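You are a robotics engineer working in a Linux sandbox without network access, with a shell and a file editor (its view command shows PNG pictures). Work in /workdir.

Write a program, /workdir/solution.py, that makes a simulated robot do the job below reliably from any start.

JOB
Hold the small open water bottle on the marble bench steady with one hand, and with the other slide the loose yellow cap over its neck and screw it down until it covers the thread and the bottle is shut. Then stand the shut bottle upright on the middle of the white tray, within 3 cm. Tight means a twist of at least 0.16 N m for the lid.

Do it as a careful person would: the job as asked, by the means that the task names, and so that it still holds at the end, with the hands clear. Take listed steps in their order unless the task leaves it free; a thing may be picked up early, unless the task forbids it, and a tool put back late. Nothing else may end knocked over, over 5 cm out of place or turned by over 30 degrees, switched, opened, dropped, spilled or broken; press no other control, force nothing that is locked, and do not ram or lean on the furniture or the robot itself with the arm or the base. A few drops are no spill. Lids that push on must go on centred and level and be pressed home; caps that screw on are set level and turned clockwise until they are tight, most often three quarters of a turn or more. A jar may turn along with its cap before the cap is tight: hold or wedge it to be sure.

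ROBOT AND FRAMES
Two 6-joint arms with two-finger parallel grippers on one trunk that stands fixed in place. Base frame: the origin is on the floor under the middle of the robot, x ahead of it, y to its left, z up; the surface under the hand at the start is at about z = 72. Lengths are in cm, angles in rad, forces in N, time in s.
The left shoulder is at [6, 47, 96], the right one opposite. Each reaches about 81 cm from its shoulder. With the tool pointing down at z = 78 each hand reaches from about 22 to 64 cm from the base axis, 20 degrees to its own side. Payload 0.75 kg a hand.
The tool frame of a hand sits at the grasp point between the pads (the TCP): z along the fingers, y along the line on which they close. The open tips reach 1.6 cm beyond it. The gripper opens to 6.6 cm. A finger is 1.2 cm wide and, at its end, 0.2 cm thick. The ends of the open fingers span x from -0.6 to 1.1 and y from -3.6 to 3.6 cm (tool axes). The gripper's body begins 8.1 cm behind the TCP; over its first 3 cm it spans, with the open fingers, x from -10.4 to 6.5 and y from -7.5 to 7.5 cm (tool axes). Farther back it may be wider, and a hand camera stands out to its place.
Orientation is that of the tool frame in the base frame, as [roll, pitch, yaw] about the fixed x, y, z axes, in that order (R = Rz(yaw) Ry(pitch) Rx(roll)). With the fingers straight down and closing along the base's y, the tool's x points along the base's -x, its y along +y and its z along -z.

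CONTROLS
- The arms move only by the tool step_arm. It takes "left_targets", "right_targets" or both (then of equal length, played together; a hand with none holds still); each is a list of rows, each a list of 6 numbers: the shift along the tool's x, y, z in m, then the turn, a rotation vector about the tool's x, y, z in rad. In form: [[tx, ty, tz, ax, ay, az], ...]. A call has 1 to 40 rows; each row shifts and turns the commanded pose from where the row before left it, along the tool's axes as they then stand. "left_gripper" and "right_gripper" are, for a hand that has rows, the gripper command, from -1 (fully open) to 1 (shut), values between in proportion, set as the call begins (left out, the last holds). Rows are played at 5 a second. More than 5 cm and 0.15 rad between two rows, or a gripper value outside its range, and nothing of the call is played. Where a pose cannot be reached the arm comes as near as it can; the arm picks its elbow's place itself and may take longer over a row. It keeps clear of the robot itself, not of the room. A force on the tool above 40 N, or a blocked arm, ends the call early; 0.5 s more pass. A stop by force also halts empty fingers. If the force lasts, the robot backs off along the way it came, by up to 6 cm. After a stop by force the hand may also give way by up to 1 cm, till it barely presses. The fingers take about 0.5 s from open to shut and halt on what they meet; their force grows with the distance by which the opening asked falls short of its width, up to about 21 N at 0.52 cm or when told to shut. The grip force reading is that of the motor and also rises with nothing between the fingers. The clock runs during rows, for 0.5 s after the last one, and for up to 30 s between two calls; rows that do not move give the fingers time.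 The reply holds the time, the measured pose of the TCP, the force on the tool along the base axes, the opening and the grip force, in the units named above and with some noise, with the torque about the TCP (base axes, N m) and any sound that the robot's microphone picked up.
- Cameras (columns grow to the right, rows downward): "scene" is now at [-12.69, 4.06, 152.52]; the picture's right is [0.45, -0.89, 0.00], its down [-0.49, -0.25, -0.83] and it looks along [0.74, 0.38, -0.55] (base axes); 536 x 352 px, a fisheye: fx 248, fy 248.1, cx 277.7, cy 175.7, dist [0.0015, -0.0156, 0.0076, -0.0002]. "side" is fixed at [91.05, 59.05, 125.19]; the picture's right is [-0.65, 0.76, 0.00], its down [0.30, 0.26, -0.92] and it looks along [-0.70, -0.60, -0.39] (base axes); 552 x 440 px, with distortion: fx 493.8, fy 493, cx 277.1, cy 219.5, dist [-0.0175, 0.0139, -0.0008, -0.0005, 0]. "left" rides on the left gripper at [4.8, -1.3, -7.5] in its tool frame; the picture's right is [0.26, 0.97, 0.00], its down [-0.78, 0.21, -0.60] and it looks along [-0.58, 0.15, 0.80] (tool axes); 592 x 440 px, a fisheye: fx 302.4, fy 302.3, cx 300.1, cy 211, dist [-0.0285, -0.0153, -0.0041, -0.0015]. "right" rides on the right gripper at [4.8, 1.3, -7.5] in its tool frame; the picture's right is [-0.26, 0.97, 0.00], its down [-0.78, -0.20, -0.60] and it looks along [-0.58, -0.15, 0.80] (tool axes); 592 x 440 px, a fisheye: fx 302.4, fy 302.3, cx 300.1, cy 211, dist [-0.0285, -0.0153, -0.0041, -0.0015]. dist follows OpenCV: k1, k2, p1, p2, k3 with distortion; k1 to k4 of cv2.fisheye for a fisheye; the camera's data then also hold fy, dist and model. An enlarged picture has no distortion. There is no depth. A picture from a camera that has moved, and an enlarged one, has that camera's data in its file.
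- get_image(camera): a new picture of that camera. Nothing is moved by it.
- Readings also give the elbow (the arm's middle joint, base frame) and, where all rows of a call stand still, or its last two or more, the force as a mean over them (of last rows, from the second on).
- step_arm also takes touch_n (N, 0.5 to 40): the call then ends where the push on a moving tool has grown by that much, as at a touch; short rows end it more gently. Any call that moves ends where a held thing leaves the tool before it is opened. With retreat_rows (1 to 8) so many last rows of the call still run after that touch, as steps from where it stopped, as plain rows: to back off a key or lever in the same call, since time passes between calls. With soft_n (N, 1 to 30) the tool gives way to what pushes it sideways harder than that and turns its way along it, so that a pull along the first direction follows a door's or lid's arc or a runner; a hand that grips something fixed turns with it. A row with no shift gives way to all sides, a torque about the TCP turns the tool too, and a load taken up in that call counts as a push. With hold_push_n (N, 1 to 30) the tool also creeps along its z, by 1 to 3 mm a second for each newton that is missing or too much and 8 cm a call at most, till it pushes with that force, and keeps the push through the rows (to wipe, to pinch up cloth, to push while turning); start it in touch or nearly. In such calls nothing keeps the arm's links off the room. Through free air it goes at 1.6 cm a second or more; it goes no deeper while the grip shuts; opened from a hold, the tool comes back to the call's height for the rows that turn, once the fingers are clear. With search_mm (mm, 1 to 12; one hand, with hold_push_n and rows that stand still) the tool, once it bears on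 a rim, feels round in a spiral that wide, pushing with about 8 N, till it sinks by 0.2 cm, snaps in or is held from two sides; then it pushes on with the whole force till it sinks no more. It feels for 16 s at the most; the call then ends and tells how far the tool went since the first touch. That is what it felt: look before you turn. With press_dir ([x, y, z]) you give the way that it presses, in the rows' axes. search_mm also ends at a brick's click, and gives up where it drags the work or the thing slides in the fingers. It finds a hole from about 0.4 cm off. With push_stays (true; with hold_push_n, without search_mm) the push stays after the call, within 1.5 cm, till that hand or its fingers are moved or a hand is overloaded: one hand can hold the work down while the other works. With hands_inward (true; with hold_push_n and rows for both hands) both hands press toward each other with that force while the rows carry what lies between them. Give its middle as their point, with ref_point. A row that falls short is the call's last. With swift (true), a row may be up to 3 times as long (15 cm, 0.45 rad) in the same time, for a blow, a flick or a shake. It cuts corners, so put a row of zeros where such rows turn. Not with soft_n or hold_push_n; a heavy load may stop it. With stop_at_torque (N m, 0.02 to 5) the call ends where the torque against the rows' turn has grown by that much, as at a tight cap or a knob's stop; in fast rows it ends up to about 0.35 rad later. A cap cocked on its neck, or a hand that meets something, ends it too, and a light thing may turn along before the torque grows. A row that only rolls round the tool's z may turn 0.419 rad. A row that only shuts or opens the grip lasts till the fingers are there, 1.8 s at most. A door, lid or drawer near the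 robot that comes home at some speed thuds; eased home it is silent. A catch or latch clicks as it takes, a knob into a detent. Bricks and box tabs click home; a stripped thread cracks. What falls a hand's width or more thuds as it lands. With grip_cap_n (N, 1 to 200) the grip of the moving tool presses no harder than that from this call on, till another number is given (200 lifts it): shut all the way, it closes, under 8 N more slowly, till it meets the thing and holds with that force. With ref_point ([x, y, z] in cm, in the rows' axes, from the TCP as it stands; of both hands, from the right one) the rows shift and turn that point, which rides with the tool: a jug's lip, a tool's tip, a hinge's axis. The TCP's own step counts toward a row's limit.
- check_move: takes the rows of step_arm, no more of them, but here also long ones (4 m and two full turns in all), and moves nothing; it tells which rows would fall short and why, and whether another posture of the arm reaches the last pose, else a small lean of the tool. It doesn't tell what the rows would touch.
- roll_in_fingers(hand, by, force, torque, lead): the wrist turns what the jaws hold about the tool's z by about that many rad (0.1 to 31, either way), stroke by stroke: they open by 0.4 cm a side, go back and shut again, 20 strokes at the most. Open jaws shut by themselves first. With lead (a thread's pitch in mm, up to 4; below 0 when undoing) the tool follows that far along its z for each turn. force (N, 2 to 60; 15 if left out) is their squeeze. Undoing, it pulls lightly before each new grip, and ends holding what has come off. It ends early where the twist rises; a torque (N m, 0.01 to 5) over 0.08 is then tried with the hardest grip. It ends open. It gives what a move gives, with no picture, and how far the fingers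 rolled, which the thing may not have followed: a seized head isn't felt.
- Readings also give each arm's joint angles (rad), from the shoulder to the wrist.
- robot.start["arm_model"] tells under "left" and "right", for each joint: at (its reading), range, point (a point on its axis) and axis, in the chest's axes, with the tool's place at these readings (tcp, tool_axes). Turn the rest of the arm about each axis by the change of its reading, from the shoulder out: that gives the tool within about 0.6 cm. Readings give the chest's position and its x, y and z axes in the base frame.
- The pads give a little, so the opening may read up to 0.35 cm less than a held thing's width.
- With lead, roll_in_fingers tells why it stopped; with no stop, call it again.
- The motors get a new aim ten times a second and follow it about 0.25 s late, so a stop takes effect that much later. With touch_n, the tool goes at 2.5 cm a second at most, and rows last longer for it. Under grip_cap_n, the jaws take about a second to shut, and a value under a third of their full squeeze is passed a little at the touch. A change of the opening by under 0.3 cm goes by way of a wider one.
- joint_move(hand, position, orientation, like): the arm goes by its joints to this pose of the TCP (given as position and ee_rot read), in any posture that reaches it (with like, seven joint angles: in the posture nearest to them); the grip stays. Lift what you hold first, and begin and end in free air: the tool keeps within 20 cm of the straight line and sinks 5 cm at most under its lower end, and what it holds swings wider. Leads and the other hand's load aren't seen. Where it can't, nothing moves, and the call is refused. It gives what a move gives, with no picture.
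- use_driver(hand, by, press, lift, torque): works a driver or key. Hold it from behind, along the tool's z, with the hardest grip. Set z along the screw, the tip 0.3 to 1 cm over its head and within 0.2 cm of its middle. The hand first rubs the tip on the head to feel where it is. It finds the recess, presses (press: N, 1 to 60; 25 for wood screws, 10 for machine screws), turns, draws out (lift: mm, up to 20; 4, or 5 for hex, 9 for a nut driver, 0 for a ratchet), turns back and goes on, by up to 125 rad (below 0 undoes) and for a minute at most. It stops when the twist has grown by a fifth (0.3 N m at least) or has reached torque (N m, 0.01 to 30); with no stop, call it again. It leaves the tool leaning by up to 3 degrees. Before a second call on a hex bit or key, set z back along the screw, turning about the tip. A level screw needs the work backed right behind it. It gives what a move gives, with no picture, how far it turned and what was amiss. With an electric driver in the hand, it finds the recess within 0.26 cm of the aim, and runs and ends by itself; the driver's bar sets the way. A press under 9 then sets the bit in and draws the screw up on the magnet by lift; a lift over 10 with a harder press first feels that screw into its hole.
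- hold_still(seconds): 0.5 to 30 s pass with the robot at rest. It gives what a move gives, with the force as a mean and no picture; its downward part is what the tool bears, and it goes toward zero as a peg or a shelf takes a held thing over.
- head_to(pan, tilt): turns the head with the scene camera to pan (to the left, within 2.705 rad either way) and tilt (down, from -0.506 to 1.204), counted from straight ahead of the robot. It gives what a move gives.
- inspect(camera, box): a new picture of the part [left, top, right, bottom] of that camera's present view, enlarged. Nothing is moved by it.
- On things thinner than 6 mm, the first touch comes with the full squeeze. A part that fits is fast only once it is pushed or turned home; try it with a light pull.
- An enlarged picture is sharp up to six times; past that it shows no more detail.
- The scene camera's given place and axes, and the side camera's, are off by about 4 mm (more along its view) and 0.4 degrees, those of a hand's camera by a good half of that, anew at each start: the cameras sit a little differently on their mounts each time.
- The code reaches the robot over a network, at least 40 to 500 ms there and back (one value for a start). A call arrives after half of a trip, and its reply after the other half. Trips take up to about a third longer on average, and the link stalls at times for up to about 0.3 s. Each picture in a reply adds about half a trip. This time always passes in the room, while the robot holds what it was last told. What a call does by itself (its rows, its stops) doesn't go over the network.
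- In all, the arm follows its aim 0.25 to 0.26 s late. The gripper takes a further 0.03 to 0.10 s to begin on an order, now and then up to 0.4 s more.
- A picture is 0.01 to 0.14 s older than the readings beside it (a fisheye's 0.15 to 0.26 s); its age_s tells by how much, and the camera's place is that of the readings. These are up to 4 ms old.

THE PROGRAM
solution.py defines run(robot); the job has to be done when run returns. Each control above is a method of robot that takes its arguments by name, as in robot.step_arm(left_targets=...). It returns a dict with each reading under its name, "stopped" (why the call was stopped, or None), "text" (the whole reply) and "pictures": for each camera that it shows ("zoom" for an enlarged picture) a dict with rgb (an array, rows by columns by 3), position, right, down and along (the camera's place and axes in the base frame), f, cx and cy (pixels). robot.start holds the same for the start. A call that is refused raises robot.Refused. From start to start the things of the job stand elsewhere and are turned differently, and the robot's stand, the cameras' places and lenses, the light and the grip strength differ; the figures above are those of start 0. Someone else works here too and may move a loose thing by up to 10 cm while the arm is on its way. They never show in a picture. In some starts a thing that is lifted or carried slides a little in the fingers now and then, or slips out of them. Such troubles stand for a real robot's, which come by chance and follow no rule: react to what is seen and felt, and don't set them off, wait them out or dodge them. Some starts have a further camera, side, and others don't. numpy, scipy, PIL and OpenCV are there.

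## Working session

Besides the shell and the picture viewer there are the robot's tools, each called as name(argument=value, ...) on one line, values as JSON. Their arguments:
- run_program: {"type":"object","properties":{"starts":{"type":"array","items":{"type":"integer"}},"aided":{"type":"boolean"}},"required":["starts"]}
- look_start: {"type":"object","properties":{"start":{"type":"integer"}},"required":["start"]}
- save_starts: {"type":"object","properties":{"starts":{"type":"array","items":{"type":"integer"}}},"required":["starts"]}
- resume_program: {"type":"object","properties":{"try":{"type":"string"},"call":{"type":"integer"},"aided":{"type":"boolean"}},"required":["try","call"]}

Start 0 reads:
time: 0.0
left_position: [26.96, 10.76, 106.91]
left_ee_rot: [3.131, -0.006, 3.141]
left_contact_force: [0.3, 0.3, -0.2]
left_wrist_torque: [0.05, -0.02, 0.01]
left_grip_width: 6.6
left_gripper_force: 0.1
left_joint angles: [1.047, 0.215, 0.0, 1.26, 0.0, 1.677, 1.045]
left_elbow: [12.1, 36.42, 124.0]
right_position: [37.94, -25.71, 107.35]
right_ee_rot: [-3.136, -0.007, -3.14]
right_contact_force: [-0.5, 0.0, -0.5]
right_wrist_torque: [-0.04, 0.02, 0.0]
right_grip_width: 6.6
right_gripper_force: 0.1
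right_joint angles: [0.588, 0.091, 0.0, 1.414, 0.0, 1.648, 0.585]
right_elbow: [13.2, -42.21, 125.29]
chest position: [0.0, 0.01, 95.99]
chest axes: [[1.0, 0.0, 0.0], [0.0, 1.0, 0.0], [0.0, 0.0, 1.0]]
head pan, tilt: [0.469, 0.588]
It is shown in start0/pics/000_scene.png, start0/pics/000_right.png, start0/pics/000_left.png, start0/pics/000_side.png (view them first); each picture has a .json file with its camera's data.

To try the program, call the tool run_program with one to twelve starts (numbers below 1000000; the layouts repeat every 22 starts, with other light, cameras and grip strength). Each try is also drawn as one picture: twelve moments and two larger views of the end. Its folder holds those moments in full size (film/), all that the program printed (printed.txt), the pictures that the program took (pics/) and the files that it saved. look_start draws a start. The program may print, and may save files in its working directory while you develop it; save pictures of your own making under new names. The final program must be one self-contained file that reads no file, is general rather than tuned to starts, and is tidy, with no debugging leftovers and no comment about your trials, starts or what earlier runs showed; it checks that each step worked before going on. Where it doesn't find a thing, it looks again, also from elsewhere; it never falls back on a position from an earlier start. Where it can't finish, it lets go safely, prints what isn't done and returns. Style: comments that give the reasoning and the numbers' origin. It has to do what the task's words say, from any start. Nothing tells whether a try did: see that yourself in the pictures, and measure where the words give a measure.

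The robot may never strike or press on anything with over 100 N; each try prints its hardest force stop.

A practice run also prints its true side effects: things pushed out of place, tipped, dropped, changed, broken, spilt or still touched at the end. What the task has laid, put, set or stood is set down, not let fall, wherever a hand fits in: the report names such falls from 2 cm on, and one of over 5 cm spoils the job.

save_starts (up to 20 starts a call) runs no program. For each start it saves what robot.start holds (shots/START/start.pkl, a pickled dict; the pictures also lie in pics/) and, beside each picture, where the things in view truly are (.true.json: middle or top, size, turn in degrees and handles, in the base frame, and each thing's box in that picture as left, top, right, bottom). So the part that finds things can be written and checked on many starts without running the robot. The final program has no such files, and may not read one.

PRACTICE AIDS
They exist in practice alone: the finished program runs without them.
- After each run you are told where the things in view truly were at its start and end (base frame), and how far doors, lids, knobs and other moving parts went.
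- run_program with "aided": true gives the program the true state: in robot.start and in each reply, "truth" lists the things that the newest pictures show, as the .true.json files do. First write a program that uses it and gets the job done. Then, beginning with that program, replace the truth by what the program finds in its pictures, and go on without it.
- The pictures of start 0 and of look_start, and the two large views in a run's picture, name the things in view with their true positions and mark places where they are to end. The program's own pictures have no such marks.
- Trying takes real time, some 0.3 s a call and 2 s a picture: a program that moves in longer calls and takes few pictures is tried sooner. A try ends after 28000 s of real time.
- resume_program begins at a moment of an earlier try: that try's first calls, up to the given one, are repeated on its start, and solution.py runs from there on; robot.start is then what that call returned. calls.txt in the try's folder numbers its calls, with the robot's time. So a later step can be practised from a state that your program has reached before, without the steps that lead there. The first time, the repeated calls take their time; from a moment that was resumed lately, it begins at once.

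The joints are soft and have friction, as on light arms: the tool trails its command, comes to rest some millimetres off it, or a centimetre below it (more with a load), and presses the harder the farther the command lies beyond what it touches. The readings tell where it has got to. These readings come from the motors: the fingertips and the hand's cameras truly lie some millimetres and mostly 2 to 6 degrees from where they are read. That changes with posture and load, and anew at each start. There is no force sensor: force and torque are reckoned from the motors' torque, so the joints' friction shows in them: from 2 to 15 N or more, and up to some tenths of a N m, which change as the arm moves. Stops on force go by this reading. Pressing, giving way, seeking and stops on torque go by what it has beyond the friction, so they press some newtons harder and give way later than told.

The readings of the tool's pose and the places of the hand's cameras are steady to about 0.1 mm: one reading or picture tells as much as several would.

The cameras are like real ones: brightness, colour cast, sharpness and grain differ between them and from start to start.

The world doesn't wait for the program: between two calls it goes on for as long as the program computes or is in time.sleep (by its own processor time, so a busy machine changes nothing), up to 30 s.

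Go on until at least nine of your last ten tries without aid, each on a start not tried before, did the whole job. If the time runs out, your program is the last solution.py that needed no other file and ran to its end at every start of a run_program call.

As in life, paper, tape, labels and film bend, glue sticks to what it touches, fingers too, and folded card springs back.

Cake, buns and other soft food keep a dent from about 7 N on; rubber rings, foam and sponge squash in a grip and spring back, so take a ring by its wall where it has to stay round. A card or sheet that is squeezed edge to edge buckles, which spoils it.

```bash
cd /workdir; ls -laR . | head -50; cat start0/pics/*.json; nproc; free -g; python3 -c "import cv2, scipy, numpy; print(cv2.__version__, scipy.__version__, numpy.__version__)"; pip list 2>/dev/null
```

```text
.:
total 16
drwxr-xr-x  4 agent agent 4096 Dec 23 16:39 .
drwxr-xr-x 22 root  root  4096 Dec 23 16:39 ..
drwxr-xr-x  2 agent agent 4096 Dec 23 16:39 pics
drwxr-xr-x  3 agent agent 4096 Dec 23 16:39 start0

./pics:
total 8
drwxr-xr-x 2 agent agent 4096 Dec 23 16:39 .
drwxr-xr-x 4 agent agent 4096 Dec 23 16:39 ..

./start0:
total 12
drwxr-xr-x 3 agent agent 4096 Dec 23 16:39 .
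drwxr-xr-x 4 agent agent 4096 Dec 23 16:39 ..
drwxr-xr-x 2 agent agent 4096 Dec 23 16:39 pics

./start0/pics:
total 1332
drwxr-xr-x 2 agent agent   4096 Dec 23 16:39 .
drwxr-xr-x 3 agent agent   4096 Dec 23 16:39 ..
-rw-r--r-- 1 agent agent    274 Jan  1  1970 000_left.json
-rw-r--r-- 1 agent agent 392965 Jan  1  1970 000_left.png
-rw-r--r-- 1 agent agent    277 Jan  1  1970 000_right.json
-rw-r--r-- 1 agent agent 363112 Jan  1  1970 000_right.png
-rw-r--r-- 1 agent agent    273 Jan  1  1970 000_scene.json
-rw-r--r-- 1 agent agent 262968 Jan  1  1970 000_scene.png
-rw-r--r-- 1 agent agent    274 Jan  1  1970 000_side.json
-rw-r--r-- 1 agent agent 312272 Jan  1  1970 000_side.png
{"position": [22.19, 9.49, 114.39], "right": [-0.2551, 0.9668, 0.0122], "down": [0.7791, 0.1981, 0.5948], "along": [0.5726, 0.1613, -0.8038], "f": 302.4, "cx": 300.1, "cy": 211.0, "fy": 302.3, "dist": [-0.0285, -0.0153, -0.0041, -0.0015], "model": "fisheye", "age_s": 0.205}{"position": [33.21, -24.37, 114.84], "right": [0.2532, 0.9674, -0.0063], "down": [0.781, -0.2006, 0.5914], "along": [0.5708, -0.1547, -0.8064], "f": 302.4, "cx": 300.1, "cy": 211.0, "fy": 302.3, "dist": [-0.0285, -0.0153, -0.0041, -0.0015], "model": "fisheye", "age_s": 0.152}{"position": [-12.69, 4.06, 152.52], "right": [0.4518, -0.8921, 0.0], "down": [-0.4948, -0.2506, -0.8321], "along": [0.7424, 0.3759, -0.5546], "f": 248.0, "cx": 277.7, "cy": 175.7, "fy": 248.1, "dist": [0.0015, -0.0156, 0.0076, -0.0002], "model": "fisheye", "age_s": 0.239}{"position": [91.05, 59.05, 125.19], "right": [-0.6516, 0.7586, 0.0], "down": [0.2991, 0.2569, -0.919], "along": [-0.6971, -0.5988, -0.3943], "f": 493.8, "cx": 277.1, "cy": 219.5, "fy": 493.0, "dist": [-0.0175, 0.0139, -0.0008, -0.0005, 0], "model": "radial", "age_s": 0.09}2
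               total        used        free      shared  buff/cache   available
Mem:               3           0           3           0           0           3
Swap:              0           0           0
4.12.0 1.16.1 2.3.5
```

View /workdir/start0/pics/000_scene.png

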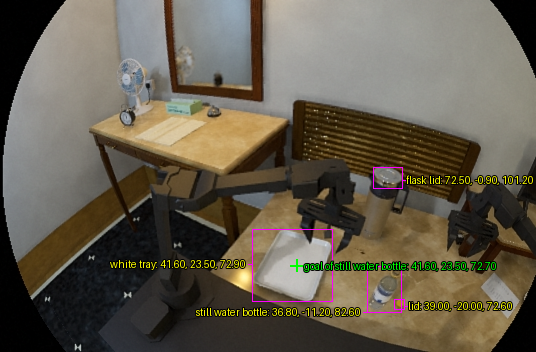

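View /workdir/start0/pics/000_right.png

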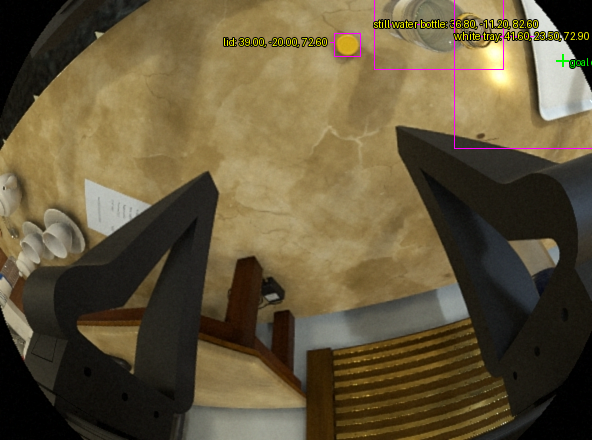

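View /workdir/start0/pics/000_left.png

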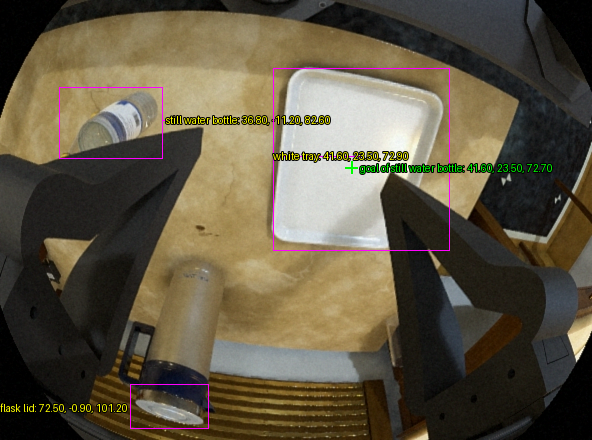

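View /workdir/start0/pics/000_side.png

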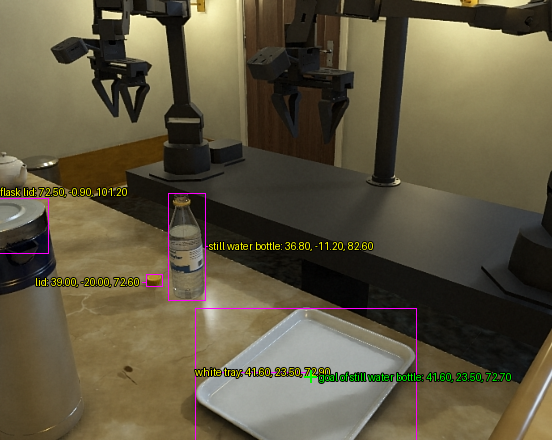

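save_starts(starts=[0,1,2,3,4,5,6,7,8,9,10,11,12,13,14,15,16,17,18,19])

```text
shots/0: start.pkl, pics/000_scene.true.json, pics/000_right.true.json, pics/000_left.true.json, pics/000_side.true.json
shots/1: start.pkl, pics/000_scene.true.json, pics/000_right.true.json, pics/000_left.true.json, pics/000_side.true.json
shots/2: start.pkl, pics/000_scene.true.json, pics/000_right.true.json, pics/000_left.true.json, pics/000_side.true.json
shots/3: start.pkl, pics/000_scene.true.json, pics/000_right.true.json, pics/000_left.true.json, pics/000_side.true.json
shots/4: start.pkl, pics/000_scene.true.json, pics/000_right.true.json, pics/000_left.true.json, pics/000_side.true.json
shots/5: start.pkl, pics/000_scene.true.json, pics/000_right.true.json, pics/000_left.true.json, pics/000_side.true.json
shots/6: start.pkl, pics/000_scene.true.json, pics/000_right.true.json, pics/000_left.true.json, pics/000_side.true.json
shots/7: start.pkl, pics/000_scene.true.json, pics/000_right.true.json, pics/000_left.true.json, pics/000_side.true.json
shots/8: start.pkl, pics/000_scene.true.json, pics/000_right.true.json, pics/000_left.true.json, pics/000_side.true.json
shots/9: start.pkl, pics/000_scene.true.json, pics/000_right.true.json, pics/000_left.true.json, pics/000_side.true.json
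shots/10: start.pkl, pics/000_scene.true.json, pics/000_right.true.json, pics/000_left.true.json, pics/000_side.true.json
shots/11: start.pkl, pics/000_scene.true.json, pics/000_right.true.json, pics/000_left.true.json, pics/000_side.true.json
shots/12: start.pkl, pics/000_scene.true.json, pics/000_right.true.json, pics/000_left.true.json, pics/000_side.true.json
shots/13: start.pkl, pics/000_scene.true.json, pics/000_right.true.json, pics/000_left.true.json, pics/000_side.true.json
shots/14: start.pkl, pics/000_scene.true.json, pics/000_right.true.json, pics/000_left.true.json, pics/000_side.true.json
shots/15: start.pkl, pics/000_scene.true.json, pics/000_right.true.json, pics/000_left.true.json, pics/000_side.true.json
shots/16: start.pkl, pics/000_scene.true.json, pics/000_right.true.json, pics/000_left.true.json, pics/000_side.true.json
shots/17: start.pkl, pics/000_scene.true.json, pics/000_right.true.json, pics/000_left.true.json, pics/000_side.true.json
shots/18: start.pkl, pics/000_scene.true.json, pics/000_right.true.json, pics/000_left.true.json, pics/000_side.true.json
shots/19: start.pkl, pics/000_scene.true.json, pics/000_right.true.json, pics/000_left.true.json, pics/000_side.true.json
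```

save_starts(starts=[20,21,22,23,24,25,26,27,28,29,30,31,32,33,34,35,36,37,38,39])

```text
shots/20: start.pkl, pics/000_scene.true.json, pics/000_right.true.json, pics/000_left.true.json, pics/000_side.true.json
shots/21: start.pkl, pics/000_scene.true.json, pics/000_right.true.json, pics/000_left.true.json, pics/000_side.true.json
shots/22: start.pkl, pics/000_scene.true.json, pics/000_right.true.json, pics/000_left.true.json, pics/000_side.true.json
shots/23: start.pkl, pics/000_scene.true.json, pics/000_right.true.json, pics/000_left.true.json, pics/000_side.true.json
shots/24: start.pkl, pics/000_scene.true.json, pics/000_right.true.json, pics/000_left.true.json, pics/000_side.true.json
shots/25: start.pkl, pics/000_scene.true.json, pics/000_right.true.json, pics/000_left.true.json, pics/000_side.true.json
shots/26: start.pkl, pics/000_scene.true.json, pics/000_right.true.json, pics/000_left.true.json, pics/000_side.true.json
shots/27: start.pkl, pics/000_scene.true.json, pics/000_right.true.json, pics/000_left.true.json, pics/000_side.true.json
shots/28: start.pkl, pics/000_scene.true.json, pics/000_right.true.json, pics/000_left.true.json, pics/000_side.true.json
shots/29: start.pkl, pics/000_scene.true.json, pics/000_right.true.json, pics/000_left.true.json, pics/000_side.true.json
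shots/30: start.pkl, pics/000_scene.true.json, pics/000_right.true.json, pics/000_left.true.json, pics/000_side.true.json
shots/31: start.pkl, pics/000_scene.true.json, pics/000_right.true.json, pics/000_left.true.json, pics/000_side.true.json
shots/32: start.pkl, pics/000_scene.true.json, pics/000_right.true.json, pics/000_left.true.json, pics/000_side.true.json
shots/33: start.pkl, pics/000_scene.true.json, pics/000_right.true.json, pics/000_left.true.json, pics/000_side.true.json
shots/34: start.pkl, pics/000_scene.true.json, pics/000_right.true.json, pics/000_left.true.json, pics/000_side.true.json
shots/35: start.pkl, pics/000_scene.true.json, pics/000_right.true.json, pics/000_left.true.json, pics/000_side.true.json
shots/36: start.pkl, pics/000_scene.true.json, pics/000_right.true.json, pics/000_left.true.json, pics/000_side.true.json
shots/37: start.pkl, pics/000_scene.true.json, pics/000_right.true.json, pics/000_left.true.json, pics/000_side.true.json
shots/38: start.pkl, pics/000_scene.true.json, pics/000_right.true.json, pics/000_left.true.json, pics/000_side.true.json
shots/39: start.pkl, pics/000_scene.true.json, pics/000_right.true.json, pics/000_left.true.json, pics/000_side.true.json
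```

```bash
cd /workdir; ls shots/0 shots/0/pics; cat shots/0/pics/*.true.json; python3 -c "
import pickle, numpy as np
s=pickle.load(open('shots/0/start.pkl','rb'))
for k,v in s.items():
    if k=='pictures':
        for c,p in v.items():
            print(c,{kk:(vv.shape if kk=='rgb' else vv) for kk,vv in p.items()})
    else: print(repr(k),repr(v))
"
```

```text
shots/0:
pics
start.pkl

shots/0/pics:
000_left.json
000_left.png
000_left.true.json
000_right.json
000_right.png
000_right.true.json
000_scene.json
000_scene.png
000_scene.true.json
000_side.json
000_side.png
000_side.true.json
{"time_s": 0.0, "things": [{"name": "still water bottle", "centre": [36.8, -11.2, 82.6], "size": [6.4, 6.4, 21.3], "yaw": 81.0, "tilt": 0, "foot_top_z": [72.0, 93.3], "box": [59, 87, 162, 158]}, {"name": "white tray", "centre": [41.6, 23.5, 72.9], "size": [23.1, 29.7, 1.9], "yaw": 94.0, "tilt": 0, "foot_top_z": [72.0, 73.9], "box": [273, 68, 449, 250]}, {"name": "lid", "centre": [39.0, -20.0, 72.6], "size": [3.2, 3.2, 1.3], "yaw": -90.0, "tilt": 0, "foot_top_z": [72.0, 73.3]}, {"name": "flask lid", "centre": [72.5, -0.9, 101.2], "size": [11.7, 11.7, 4.4], "yaw": -87.0, "tilt": 0, "foot_top_z": [99.0, 103.4], "box": [130, 384, 208, 428]}]}{"time_s": 0.0, "things": [{"name": "still water bottle", "centre": [36.8, -11.2, 82.6], "size": [6.4, 6.4, 21.3], "yaw": 81.0, "tilt": 0, "foot_top_z": [72.0, 93.3], "box": [374, -17, 503, 69]}, {"name": "white tray", "centre": [41.6, 23.5, 72.9], "size": [23.1, 29.7, 1.9], "yaw": 94.0, "tilt": 0, "foot_top_z": [72.0, 73.9], "box": [454, -76, 613, 148]}, {"name": "lid", "centre": [39.0, -20.0, 72.6], "size": [3.2, 3.2, 1.3], "yaw": -90.0, "tilt": 0, "foot_top_z": [72.0, 73.3], "box": [334, 33, 360, 56]}, {"name": "flask lid", "centre": [72.5, -0.9,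 101.2], "size": [11.7, 11.7, 4.4], "yaw": -87.0, "tilt": 0, "foot_top_z": [99.0, 103.4]}]}{"time_s": 0.0, "things": [{"name": "still water bottle", "centre": [36.8, -11.2, 82.6], "size": [6.4, 6.4, 21.3], "yaw": 81.0, "tilt": 0, "foot_top_z": [72.0, 93.3], "box": [367, 266, 401, 312]}, {"name": "white tray", "centre": [41.6, 23.5, 72.9], "size": [23.1, 29.7, 1.9], "yaw": 94.0, "tilt": 0, "foot_top_z": [72.0, 73.9], "box": [252, 229, 332, 301]}, {"name": "lid", "centre": [39.0, -20.0, 72.6], "size": [3.2, 3.2, 1.3], "yaw": -90.0, "tilt": 0, "foot_top_z": [72.0, 73.3], "box": [394, 299, 404, 309]}, {"name": "flask lid", "centre": [72.5, -0.9, 101.2], "size": [11.7, 11.7, 4.4], "yaw": -87.0, "tilt": 0, "foot_top_z": [99.0, 103.4], "box": [373, 167, 402, 188]}]}{"time_s": 0.0, "things": [{"name": "still water bottle", "centre": [36.8, -11.2, 82.6], "size": [6.4, 6.4, 21.3], "yaw": 81.0, "tilt": 0, "foot_top_z": [72.0, 93.3], "box": [168, 193, 205, 300]}, {"name": "white tray", "centre": [41.6, 23.5, 72.9], "size": [23.1, 29.7, 1.9], "yaw": 94.0, "tilt": 0, "foot_top_z": [72.0, 73.9], "box": [195, 308, 416, 442]}, {"name": "lid", "centre": [39.0, -20.0, 72.6], "size": [3.2, 3.2, 1.3], "yaw": -90.0, "tilt": 0, "foot_top_z": [72.0, 73.3], "box": [146, 274, 162, 286]}, {"name": "flask lid", "centre": [72.5, -0.9, 101.2], "size": [11.7, 11.7, 4.4], "yaw": -87.0, "tilt": 0, "foot_top_z": [99.0, 103.4], "box": [-1, 198, 48, 253]}]}'stopped' None
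'text' 'time: 0.0\nleft_position: [26.96, 10.76, 106.91]\nleft_ee_rot: [3.131, -0.006, 3.141]\nleft_contact_force: [0.3, 0.3, -0.2]\nleft_wrist_torque: [0.05, -0.02, 0.01]\nleft_grip_width: 6.6\nleft_gripper_force: 0.1\nleft_joint angles: [1.047, 0.215, 0.0, 1.26, 0.0, 1.677, 1.045]\nleft_elbow: [12.1, 36.42, 124.0]\nright_position: [37.94, -25.71, 107.35]\nright_ee_rot: [-3.136, -0.007, -3.14]\nright_contact_force: [-0.5, 0.0, -0.5]\nright_wrist_torque: [-0.04, 0.02, 0.0]\nright_grip_width: 6.6\nright_gripper_force: 0.1\nright_joint angles: [0.588, 0.091, 0.0, 1.414, 0.0, 1.648, 0.585]\nright_elbow: [13.2, -42.21, 125.29]\nchest position: [0.0, 0.01, 95.99]\nchest axes: [[1.0, 0.0, 0.0], [0.0, 1.0, 0.0], [0.0, 0.0, 1.0]]\nhead pan, tilt: [0.469, 0.588]'
'time' 0.0
'left_position' [26.96, 10.76, 106.91]
'left_ee_rot' [3.131, -0.006, 3.141]
'left_contact_force' [0.3, 0.3, -0.2]
'left_wrist_torque' [0.05, -0.02, 0.01]
'left_grip_width' 6.6
'left_gripper_force' 0.1
'left_joint angles' [1.047, 0.215, 0.0, 1.26, 0.0, 1.677, 1.045]
'left_elbow' [12.1, 36.42, 124.0]
'right_position' [37.94, -25.71, 107.35]
'right_ee_rot' [-3.136, -0.007, -3.14]
'right_contact_force' [-0.5, 0.0, -0.5]
'right_wrist_torque' [-0.04, 0.02, 0.0]
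'right_grip_width' 6.6
'right_gripper_force' 0.1
'right_joint angles' [0.588, 0.091, 0.0, 1.414, 0.0, 1.648, 0.585]
'right_elbow' [13.2, -42.21, 125.29]
'chest position' [0.0, 0.01, 95.99]
'chest axes' [[1.0, 0.0, 0.0], [0.0, 1.0, 0.0], [0.0, 0.0, 1.0]]
'head pan, tilt' [0.469, 0.588]
scene {'position': array([-12.69,   4.06, 152.52]), 'right': array([ 0.4518, -0.8921,  0.    ]), 'down': array([-0.4948, -0.2506, -0.8321]), 'along': array([ 0.7424,  0.3759, -0.5546]), 'f': 248.0, 'cx': 277.7, 'cy': 175.7, 'fy': 248.1, 'dist': array([ 0.0015, -0.0156,  0.0076, -0.0002]), 'model': 'fisheye', 'age_s': 0.239, 'rgb': (352, 536, 3)}
right {'position': array([ 33.21, -24.37, 114.84]), 'right': array([ 0.2532,  0.9674, -0.0063]), 'down': array([ 0.781 , -0.2006,  0.5914]), 'along': array([ 0.5708, -0.1547, -0.8064]), 'f': 302.4, 'cx': 300.1, 'cy': 211.0, 'fy': 302.3, 'dist': array([-0.0285, -0.0153, -0.0041, -0.0015]), 'model': 'fisheye', 'age_s': 0.152, 'rgb': (440, 592, 3)}
left {'position': array([ 22.19,   9.49, 114.39]), 'right': array([-0.2551,  0.9668,  0.0122]), 'down': array([0.7791, 0.1981, 0.5948]), 'along': array([ 0.5726,  0.1613, -0.8038]), 'f': 302.4, 'cx': 300.1, 'cy': 211.0, 'fy': 302.3, 'dist': array([-0.0285, -0.0153, -0.0041, -0.0015]), 'model': 'fisheye', 'age_s': 0.205, 'rgb': (440, 592, 3)}
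side {'position': array([ 91.05,  59.05, 125.19]), 'right': array([-0.6516,  0.7586,  0.    ]), 'down': array([ 0.2991,  0.2569, -0.919 ]), 'along': array([-0.6971, -0.5988, -0.3943]), 'f': 493.8, 'cx': 277.1, 'cy': 219.5, 'fy': 493.0, 'dist': array([-0.0175,  0.0139, -0.0008, -0.0005,  0.    ]), 'model': 'radial', 'age_s': 0.09, 'rgb': (440, 552, 3)}
'arm_model' {'left': {'at': [1.04632, 0.2152, 0.0, 1.26065, 0.0, 1.67744, 1.04493], 'range': [[-3.05433, 3.05433], [-1.81514, 1.22173], [0.0, 0.0], [0.03491, 3.10669], [-3.05433, 3.05433], [-1.8326, 2.19911], [-3.05433, 3.05433]], 'point': [[6.0, 47.0, -4.8], [6.0, 47.0, 0.0], [6.0, 47.0, 0.0], [12.12, 36.42, 28.04], [22.09, 19.19, 29.93], [27.07, 10.57, 30.88], [27.01, 10.67, 20.41]], 'axis': [[0.0, 0.0, -1.0], [0.8656, 0.5007, 0.0], [0.0, 0.0, 0.0], [0.8656, 0.5007, 0.0], [-0.4984, 0.8617, -0.0948], [0.8656, 0.5007, 0.0], [0.0059, -0.0101, 0.9999]], 'slides': [False, False, False, False, False, False, False], 'tcp': [26.96, 10.77, 10.91], 'tool_axes': [[-1.0, 0.0007, 0.0051], [0.0008, 0.9999, 0.0101], [-0.0051, 0.0101, -0.9999]]}, 'right': {'at': [0.58835, 0.09058, 0.0, 1.41407, -0.00017, 1.64742, 0.58486], 'range': [[-3.05433, 3.05433], [-1.81514, 1.22173], [0.0, 0.0], [0.03491, 3.10669], [-3.05433, 3.05433], [-1.8326, 2.19911], [-3.05433, 3.05433]], 'point': [[6.0, -47.0, -4.81], [6.0, -47.0, 0.0], [6.0, -47.0, 0.0], [13.19, -42.2, 29.34], [29.79, -31.13, 30.66], [38.09, -25.59, 31.33], [38.0, -25.65, 20.85]], 'axis': [[0.0, 0.0, 1.0], [-0.555, 0.8319, 0.0], [0.0, 0.0, 0.0], [-0.555, 0.8319, 0.0], [0.83, 0.5538, 0.0662], [-0.555, 0.8319, -0.0002], [-0.0085, -0.0059, -0.9999]], 'slides': [False, False, False, False, False, False, False], 'tcp': [37.93, -25.71, 11.35], 'tool_axes': [[-1.0, -0.0026, 0.0077], [-0.0026, 1.0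, -0.0058], [-0.0077, -0.0059, -1.0]]}}
```

```bash
cd /workdir; cat > tools_list.py <<'E'
import pickle, json, glob, numpy as np
for i in range(40):
    s=pickle.load(open(f'shots/{i}/start.pkl','rb'))
    th={}
    for f in glob.glob(f'shots/{i}/pics/*.true.json'):
        for t in json.load(open(f))['things']: th[t['name']]=t
    b=th.get('still water bottle');l=th.get('lid');t=th.get('white tray');f=th.get('flask lid')
    print(i,'B',b['centre'],b['size'],'L',l['centre'],l['size'],l['tilt'],'T',t['centre'],t['size'],t['yaw'],'F',f and f['centre'],[k for k in th if k not in('still water bottle','lid','white tray','flask lid')])
    print('    ',s['left_position'],s['right_position'],s['head pan, tilt'],s['chest position'],list(s['pictures']), s['pictures']['scene']['position'], s['pictures'].get('side',{}).get('position'))
E
python3 tools_list.py
```

```text
0 B [36.8, -11.2, 82.6] [6.4, 6.4, 21.3] L [39.0, -20.0, 72.6] [3.2, 3.2, 1.3] 0 T [41.6, 23.5, 72.9] [23.1, 29.7, 1.9] 94.0 F [72.5, -0.9, 101.2] []
     [26.96, 10.76, 106.91] [37.94, -25.71, 107.35] [0.469, 0.588] [0.0, 0.01, 95.99] ['scene', 'right', 'left', 'side'] [-12.69   4.06 152.52] [ 91.05  59.05 125.19]
1 B [52.4, -7.5, 82.6] [6.4, 6.4, 21.3] L [39.0, -20.0, 72.6] [3.2, 3.2, 1.3] 0 T [47.2, 25.3, 72.9] [23.1, 29.7, 1.9] 90.0 F [72.5, -0.9, 101.2] ['steel flask']
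     [33.91, 10.19, 103.75] [32.99, -12.76, 103.95] [-0.215, 0.586] [-0.0, 0.01, 96.02] ['scene', 'right', 'left', 'side'] [-11.92  -1.91 152.53] [ 17.05  85.27 115.98]
2 B [54.1, -11.1, 82.6] [6.4, 6.4, 21.3] L [39.0, -20.0, 72.6] [3.2, 3.2, 1.3] 0 T [37.4, 21.8, 72.9] [23.1, 29.7, 1.9] -122.0 F [72.5, -0.9, 101.2] ['steel flask']
     [34.52, 7.86, 103.8] [31.44, -16.29, 103.98] [-0.286, 1.201] [0.01, -0.02, 95.99] ['scene', 'right', 'left', 'side'] [-15.29  -1.6  147.9 ] [ 82.91  71.76 129.24]
3 B [33.4, -5.2, 82.6] [6.4, 6.4, 21.3] L [39.0, -20.0, 72.6] [3.2, 3.2, 1.3] 0 T [37.4, 16.8, 72.9] [23.1, 29.7, 1.9] 11.0 F None []
     [26.68, 11.45, 106.63] [26.19, -12.45, 110.48] [-0.387, 1.107] [-0.0, 0.01, 96.0] ['scene', 'right', 'left', 'side'] [-14.85  -2.39 148.47] [ 47.13 -70.52 107.23]
4 B [39.9, -3.2, 82.6] [6.4, 6.4, 21.3] L [39.0, -20.0, 72.6] [3.2, 3.2, 1.3] 0 T [43.1, 24.1, 72.9] [23.1, 29.7, 1.9] -140.0 F [72.5, -0.9, 101.2] []
     [31.44, 16.28, 103.92] [27.1, -10.33, 110.31] [0.623, 0.852] [0.0, -0.0, 95.99] ['scene', 'right', 'left', 'side'] [-14.29   4.6  150.29] [ 67.5  -65.67 122.47]
5 B [31.8, -5.5, 82.6] [6.4, 6.4, 21.3] L [39.0, -20.0, 72.6] [3.2, 3.2, 1.3] 0 T [40.3, 22.3, 72.9] [23.1, 29.7, 1.9] 30.0 F [72.5, -0.9, 101.2] ['steel flask']
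     [34.32, 8.82, 103.78] [36.38, -20.69, 103.84] [-0.204, 0.756] [0.01, 0.0, 96.0] ['scene', 'right', 'left', 'side'] [-12.52  -1.69 151.06] [  50.91 -104.46  121.68]
6 B [41.7, -12.6, 82.6] [6.4, 6.4, 21.3] L [39.0, -25.0, 72.6] [3.2, 3.2, 1.3] 0 T [35.8, 11.0, 72.9] [23.1, 29.7, 1.9] -120.0 F [72.5, -5.9, 101.2] ['steel flask']
     [34.39, 8.59, 103.79] [35.21, -31.18, 112.52] [-0.264, 0.719] [-0.01, 0.0, 96.0] ['scene', 'right', 'left', 'side'] [-12.42  -2.23 151.32] [ 89.94  56.44 120.43]
7 B [41.1, -9.4, 82.6] [6.4, 6.4, 21.3] L [39.0, -25.0, 72.6] [3.2, 3.2, 1.3] 0 T [44.9, 16.5, 72.9] [23.1, 29.7, 1.9] -127.0 F None []
     [27.69, 8.66, 107.09] [29.56, -19.52, 113.55] [0.316, 1.07] [0.01, -0.01, 96.01] ['scene', 'right', 'left', 'side'] [-14.45   2.05 148.69] [ 11.34  80.21 120.27]
8 B [34.8, -19.0, 82.6] [6.4, 6.4, 21.3] L [44.0, -20.0, 72.6] [3.2, 3.2, 1.3] 0 T [40.3, 19.2, 72.9] [23.1, 29.7, 1.9] -147.0 F None []
     [28.8, 3.57, 103.75] [36.31, -31.8, 107.87] [0.407, 1.056] [0.01, -0.01, 96.0] ['scene', 'right', 'left', 'side'] [-14.57   2.63 148.8 ] [ 10.36 -77.76 118.45]
9 B [41.4, -7.4, 82.6] [6.4, 6.4, 21.3] L [39.0, -25.0, 72.6] [3.2, 3.2, 1.3] 0 T [39.8, 16.4, 72.9] [23.1, 29.7, 1.9] 98.0 F [72.5, -5.9, 101.2] ['steel flask']
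     [28.51, 5.36, 107.99] [41.79, -28.62, 103.9] [0.421, 1.183] [0.0, 0.0, 95.98] ['scene', 'right', 'left', 'side'] [-15.44   2.36 147.99] [ 30.05 -76.78 126.49]
10 B [47.7, -4.2, 82.6] [6.4, 6.4, 21.3] L [39.0, -20.0, 72.6] [3.2, 3.2, 1.3] 0 T [40.5, 34.1, 72.9] [23.1, 29.7, 1.9] 20.0 F [72.5, -0.9, 101.2] []
     [31.8, 15.67, 107.67] [27.1, -10.42, 110.23] [0.417, 0.888] [-0.0, -0.02, 96.0] ['scene', 'right', 'left', 'side'] [-13.66   3.12 150.  ] [ 88.95 -53.9  118.31]
11 B [41.7, -10.2, 82.6] [6.4, 6.4, 21.3] L [44.0, -20.0, 72.6] [3.2, 3.2, 1.3] 0 T [47.3, 15.4, 72.9] [23.1, 29.7, 1.9] 1.0 F [77.5, -0.9, 101.2] []
     [34.55, 7.9, 103.77] [34.49, -23.71, 104.01] [0.518, 0.888] [0.0, 0.0, 96.0] ['scene', 'right', 'left', 'side'] [-14.02   3.82 150.  ] [ 84.27 -57.7  117.33]
12 B [39.3, -10.0, 82.6] [6.4, 6.4, 21.3] L [39.0, -20.0, 72.6] [3.2, 3.2, 1.3] 0 T [43.1, 12.7, 72.9] [23.1, 29.7, 1.9] 111.0 F [72.5, -0.9, 101.2] []
     [28.69, 4.59, 107.86] [34.98, -22.94, 106.08] [0.182, 0.955] [-0.0, -0.01, 96.01] ['scene', 'right', 'left', 'side'] [-13.51   1.32 149.49] [ 76.09 -64.42 118.75]
13 B [56.5, -10.8, 82.6] [6.4, 6.4, 21.3] L [39.0, -25.0, 72.6] [3.2, 3.2, 1.3] 0 T [33.2, 16.0, 72.9] [23.1, 29.7, 1.9] -79.0 F [72.5, -5.9, 101.2] ['steel flask']
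     [28.03, 7.55, 106.34] [35.72, -21.74, 103.98] [0.421, 0.686] [0.02, 0.01, 96.0] ['scene', 'right', 'left', 'side'] [-12.81   3.53 151.65] [  5.37 -73.79 116.48]
14 B [51.1, -7.0, 82.6] [6.4, 6.4, 21.3] L [39.0, -15.0, 72.6] [3.2, 3.2, 1.3] 0 T [34.6, 16.5, 72.9] [23.1, 29.7, 1.9] -46.0 F None []
     [28.08, 7.4, 108.53] [31.35, -16.45, 103.97] [0.218, 0.731] [-0.03, 0.0, 96.0] ['scene', 'right', 'left', 'side'] [-12.45   1.84 151.27] [ 92.85  59.33 119.29]
15 B [40.4, -8.8, 82.6] [6.4, 6.4, 21.3] L [39.0, -20.0, 72.6] [3.2, 3.2, 1.3] 0 T [42.2, 18.0, 72.9] [23.1, 29.7, 1.9] -24.0 F [72.5, -0.9, 101.2] []
     [33.28, 12.19, 103.84] [32.19, -14.74, 103.86] [-0.033, 0.827] [0.0, 0.01, 96.01] ['scene', 'right', 'left', 'side'] [-12.69  -0.26 150.47] [ 21.47 -69.56 117.37]
16 B [35.2, -12.2, 82.6] [6.4, 6.4, 21.3] L [39.0, -20.0, 72.6] [3.2, 3.2, 1.3] 0 T [41.9, 13.0, 72.9] [23.1, 29.7, 1.9] 72.0 F [72.5, -0.9, 101.2] ['steel flask']
     [34.49, 8.28, 103.85] [35.6, -21.98, 106.44] [0.01, 1.201] [-0.01, 0.0, 96.0] ['scene', 'right', 'left', 'side'] [-1.5060e+01  6.0000e-02  1.4791e+02] [ 72.51  69.33 120.66]
17 B [51.8, -14.9, 82.6] [6.4, 6.4, 21.3] L [44.0, -25.0, 72.6] [3.2, 3.2, 1.3] 0 T [46.7, 12.7, 72.9] [23.1, 29.7, 1.9] 66.0 F None []
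     [27.98, 7.67, 107.54] [37.52, -27.65, 106.44] [0.463, 1.201] [0.01, 0.0, 95.99] ['scene', 'right', 'left', 'side'] [-15.65   2.52 147.91] [ 50.2  -81.04 107.72]
18 B [26.4, -16.4, 82.6] [6.4, 6.4, 21.3] L [39.0, -20.0, 72.6] [3.2, 3.2, 1.3] 0 T [34.1, 8.4, 72.9] [23.1, 29.7, 1.9] 165.0 F [72.5, -0.9, 101.2] []
     [29.01, 0.35, 103.77] [36.7, -36.6, 111.29] [0.391, 0.951] [0.02, 0.01, 95.98] ['scene', 'right', 'left', 'side'] [-13.92   2.79 149.52] [ 12.68  73.19 120.5 ]
19 B [49.7, -10.1, 82.6] [6.4, 6.4, 21.3] L [39.0, -25.0, 72.6] [3.2, 3.2, 1.3] 0 T [35.5, 23.2, 72.9] [23.1, 29.7, 1.9] 60.0 F [72.5, -5.9, 101.2] ['steel flask']
     [33.56, 11.28, 103.92] [35.6, -21.9, 103.95] [0.213, 1.009] [0.01, 0.01, 96.0] ['scene', 'right', 'left', 'side'] [-13.88   1.47 149.11] [  29.83 -108.87  131.86]
20 B [32.1, -10.4, 82.6] [6.4, 6.4, 21.3] L [39.0, -15.0, 72.6] [3.2, 3.2, 1.3] 0 T [40.7, 28.4, 72.9] [23.1, 29.7, 1.9] 5.0 F [72.5, 4.1, 101.2] ['steel flask']
     [33.45, 11.69, 103.92] [31.82, -15.57, 103.93] [-0.202, 0.824] [-0.01, 0.01, 96.01] ['scene', 'right', 'left', 'side'] [-12.83  -1.62 150.5 ] [ 72.4   78.54 128.17]
21 B [39.2, -9.1, 82.6] [6.4, 6.4, 21.3] L [39.0, -20.0, 72.6] [3.2, 3.2, 1.3] 0 T [34.1, 17.5, 72.9] [23.1, 29.7, 1.9] 155.0 F [72.5, -0.9, 101.2] []
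     [33.45, 11.6, 103.8] [31.42, -16.34, 106.08] [-0.033, 0.897] [0.01, -0.01, 96.0] ['scene', 'right', 'left', 'side'] [-13.06  -0.26 149.93] [ 10.06  81.1  128.13]
22 B [36.8, -11.2, 82.6] [6.4, 6.4, 21.3] L [39.0, -20.0, 72.6] [3.2, 3.2, 1.3] 0 T [41.6, 23.5, 72.9] [23.1, 29.7, 1.9] 94.0 F [72.5, -0.9, 101.2] ['steel flask']
     [34.0, 9.99, 103.85] [35.66, -21.84, 103.96] [-0.271, 0.997] [0.01, -0.0, 96.01] ['scene', 'right', 'left', 'side'] [-13.91  -1.89 149.2 ] [ 86.45 -90.88 132.84]
23 B [52.4, -7.5, 82.6] [6.4, 6.4, 21.3] L [39.0, -20.0, 72.6] [3.2, 3.2, 1.3] 0 T [47.2, 25.3, 72.9] [23.1, 29.7, 1.9] 90.0 F [72.5, -0.9, 101.2] []
     [27.94, 7.9, 106.24] [31.72, -15.77, 107.31] [0.185, 0.876] [0.01, 0.02, 96.01] ['scene', 'right', 'left', 'side'] [-13.07   1.43 150.09] [ 25.06  88.33 109.92]
24 B [54.1, -11.1, 82.6] [6.4, 6.4, 21.3] L [39.0, -20.0, 72.6] [3.2, 3.2, 1.3] 0 T [37.4, 21.8, 72.9] [23.1, 29.7, 1.9] -122.0 F [72.5, -0.9, 101.2] []
     [27.43, 9.45, 110.13] [35.28, -22.56, 107.88] [0.353, 0.911] [-0.0, 0.01, 96.0] ['scene', 'right', 'left', 'side'] [-13.6    2.61 149.82] [ 41.88  87.83 128.64]
25 B [33.4, -5.2, 82.6] [6.4, 6.4, 21.3] L [39.0, -20.0, 72.6] [3.2, 3.2, 1.3] 0 T [37.4, 16.8, 72.9] [23.1, 29.7, 1.9] 11.0 F [72.5, -0.9, 101.2] []
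     [33.54, 11.47, 103.9] [31.68, -15.87, 107.57] [0.07, 0.698] [0.0, 0.0, 96.0] ['scene', 'right', 'left', 'side'] [-12.12   0.61 151.55] [ 87.07 -45.8  115.  ]
26 B [39.9, -3.2, 82.6] [6.4, 6.4, 21.3] L [39.0, -20.0, 72.6] [3.2, 3.2, 1.3] 0 T [43.1, 24.1, 72.9] [23.1, 29.7, 1.9] -140.0 F [72.5, -0.9, 101.2] []
     [33.34, 11.97, 103.81] [26.65, -11.39, 107.26] [0.342, 0.749] [-0.0, 0.0, 96.0] ['scene', 'right', 'left', 'side'] [-12.79   2.81 151.12] [ 87.94  73.48 126.01]
27 B [31.8, -5.5, 82.6] [6.4, 6.4, 21.3] L [39.0, -20.0, 72.6] [3.2, 3.2, 1.3] 0 T [40.3, 22.3, 72.9] [23.1, 29.7, 1.9] 30.0 F [72.5, -0.9, 101.2] []
     [27.28, 9.91, 107.33] [32.58, -13.87, 103.88] [0.258, 0.99] [-0.01, 0.01, 96.02] ['scene', 'right', 'left', 'side'] [-13.84   1.81 149.25] [-20.56 -53.73 109.11]
28 B [41.7, -12.6, 82.6] [6.4, 6.4, 21.3] L [39.0, -25.0, 72.6] [3.2, 3.2, 1.3] 0 T [35.8, 11.0, 72.9] [23.1, 29.7, 1.9] -120.0 F [72.5, -5.9, 101.2] ['steel flask']
     [34.45, 8.31, 103.76] [34.25, -24.05, 107.9] [0.127, 0.681] [0.0, -0.01, 95.99] ['scene', 'right', 'left', 'side'] [-12.1    1.11 151.71] [ 83.15 -59.21 120.15]
29 B [41.1, -9.4, 82.6] [6.4, 6.4, 21.3] L [39.0, -25.0, 72.6] [3.2, 3.2, 1.3] 0 T [44.9, 16.5, 72.9] [23.1, 29.7, 1.9] -127.0 F [72.5, -5.9, 101.2] ['steel flask']
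     [28.25, 6.72, 108.56] [35.66, -21.88, 103.97] [-0.002, 1.059] [0.0, 0.01, 96.0] ['scene', 'right', 'left', 'side'] [-1.4050e+01 -1.0000e-02  1.4878e+02] [ 22.65  83.94 118.59]
30 B [34.8, -19.0, 82.6] [6.4, 6.4, 21.3] L [44.0, -20.0, 72.6] [3.2, 3.2, 1.3] 0 T [40.3, 19.2, 72.9] [23.1, 29.7, 1.9] -147.0 F None []
     [28.79, 3.97, 107.38] [31.15, -27.91, 114.81] [-0.321, 0.82] [0.01, -0.03, 95.99] ['scene', 'right', 'left', 'side'] [-13.06  -2.55 150.53] [ 54.41 -76.26 112.96]
31 B [41.4, -7.4, 82.6] [6.4, 6.4, 21.3] L [39.0, -25.0, 72.6] [3.2, 3.2, 1.3] 0 T [39.8, 16.4, 72.9] [23.1, 29.7, 1.9] 98.0 F [72.5, -5.9, 101.2] []
     [33.89, 10.19, 103.86] [29.35, -19.8, 112.31] [0.592, 1.075] [0.01, -0.0, 95.99] ['scene', 'right', 'left', 'side'] [-15.27   3.65 148.66] [ 85.47  61.03 122.17]
32 B [47.7, -4.2, 82.6] [6.4, 6.4, 21.3] L [39.0, -20.0, 72.6] [3.2, 3.2, 1.3] 0 T [40.5, 34.1, 72.9] [23.1, 29.7, 1.9] 20.0 F [72.5, -0.9, 101.2] []
     [26.71, 11.38, 109.63] [31.73, -15.75, 107.09] [0.405, 0.691] [-0.0, -0.0, 96.01] ['scene', 'right', 'left', 'side'] [-12.77   3.41 151.61] [ 77.68 -59.21 124.66]
33 B [41.7, -10.2, 82.6] [6.4, 6.4, 21.3] L [44.0, -20.0, 72.6] [3.2, 3.2, 1.3] 0 T [47.3, 15.4, 72.9] [23.1, 29.7, 1.9] 1.0 F [77.5, -0.9, 101.2] []
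     [34.56, 7.89, 103.77] [35.85, -21.57, 103.99] [-0.002, 1.07] [0.0, -0.02, 96.01] ['scene', 'right', 'left', 'side'] [-1.4120e+01 -1.0000e-02  1.4869e+02] [  61.51 -105.43  113.78]
34 B [39.3, -10.0, 82.6] [6.4, 6.4, 21.3] L [39.0, -20.0, 72.6] [3.2, 3.2, 1.3] 0 T [43.1, 12.7, 72.9] [23.1, 29.7, 1.9] 111.0 F [72.5, -0.9, 101.2] []
     [28.35, 6.37, 106.72] [31.51, -16.18, 105.94] [0.234, 0.726] [0.0, -0.01, 96.01] ['scene', 'right', 'left', 'side'] [-12.45   1.97 151.31] [ 73.61 -65.46 110.22]
35 B [56.5, -10.8, 82.6] [6.4, 6.4, 21.3] L [39.0, -25.0, 72.6] [3.2, 3.2, 1.3] 0 T [33.2, 16.0, 72.9] [23.1, 29.7, 1.9] -79.0 F [72.5, -5.9, 101.2] ['steel flask']
     [35.05, 5.25, 103.66] [31.18, -16.81, 109.6] [0.557, 1.154] [-0.0, -0.02, 96.0] ['scene', 'right', 'left', 'side'] [-15.63   3.16 148.16] [ 21.16 -77.94 116.6 ]
36 B [51.1, -7.0, 82.6] [6.4, 6.4, 21.3] L [39.0, -15.0, 72.6] [3.2, 3.2, 1.3] 0 T [34.6, 16.5, 72.9] [23.1, 29.7, 1.9] -46.0 F [72.5, 4.1, 101.2] []
     [32.7, 13.57, 103.9] [32.5, -13.99, 103.94] [0.422, 1.004] [-0.0, 0.01, 96.0] ['scene', 'right', 'left', 'side'] [-14.31   2.88 149.14] [ 85.53 -47.1  119.09]
37 B [40.4, -8.8, 82.6] [6.4, 6.4, 21.3] L [39.0, -20.0, 72.6] [3.2, 3.2, 1.3] 0 T [42.2, 18.0, 72.9] [23.1, 29.7, 1.9] -24.0 F [72.5, -0.9, 101.2] ['steel flask']
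     [33.8, 10.82, 103.81] [36.91, -19.78, 103.9] [0.293, 1.201] [-0.0, -0.02, 96.0] ['scene', 'right', 'left', 'side'] [-15.31   1.62 147.91] [ 56.58 -69.53 112.72]
38 B [35.2, -12.2, 82.6] [6.4, 6.4, 21.3] L [39.0, -20.0, 72.6] [3.2, 3.2, 1.3] 0 T [41.9, 13.0, 72.9] [23.1, 29.7, 1.9] 72.0 F [72.5, -0.9, 101.2] ['steel flask']
     [34.79, 6.79, 103.82] [36.29, -29.44, 107.26] [0.276, 1.201] [-0.01, 0.03, 96.01] ['scene', 'right', 'left', 'side'] [-15.28   1.53 147.91] [ 14.67 -73.12 128.84]
39 B [51.8, -14.9, 82.6] [6.4, 6.4, 21.3] L [44.0, -25.0, 72.6] [3.2, 3.2, 1.3] 0 T [46.7, 12.7, 72.9] [23.1, 29.7, 1.9] 66.0 F None []
     [27.85, 8.17, 110.28] [40.28, -35.03, 107.21] [-0.195, 0.85] [-0.0, 0.01, 96.0] ['scene', 'right', 'left', 'side'] [-12.95  -1.54 150.29] [-22.2  -50.41 127.13]
```

```bash
cd /workdir; python3 -c "
from PIL import Image
import numpy as np
for cam,name in (('scene','m_scene'),):
  for k in range(2):
    W=Image.new('RGB',(536*3,352*4))
    for j in range(12):
        i=k*12+j
        W.paste(Image.open(f'shots/{i}/pics/000_{cam}.png'),((j%3)*536,(j//3)*352))
    W.save(f'/tmp/{name}{k}.png')
"
```

```text
(no output)
```

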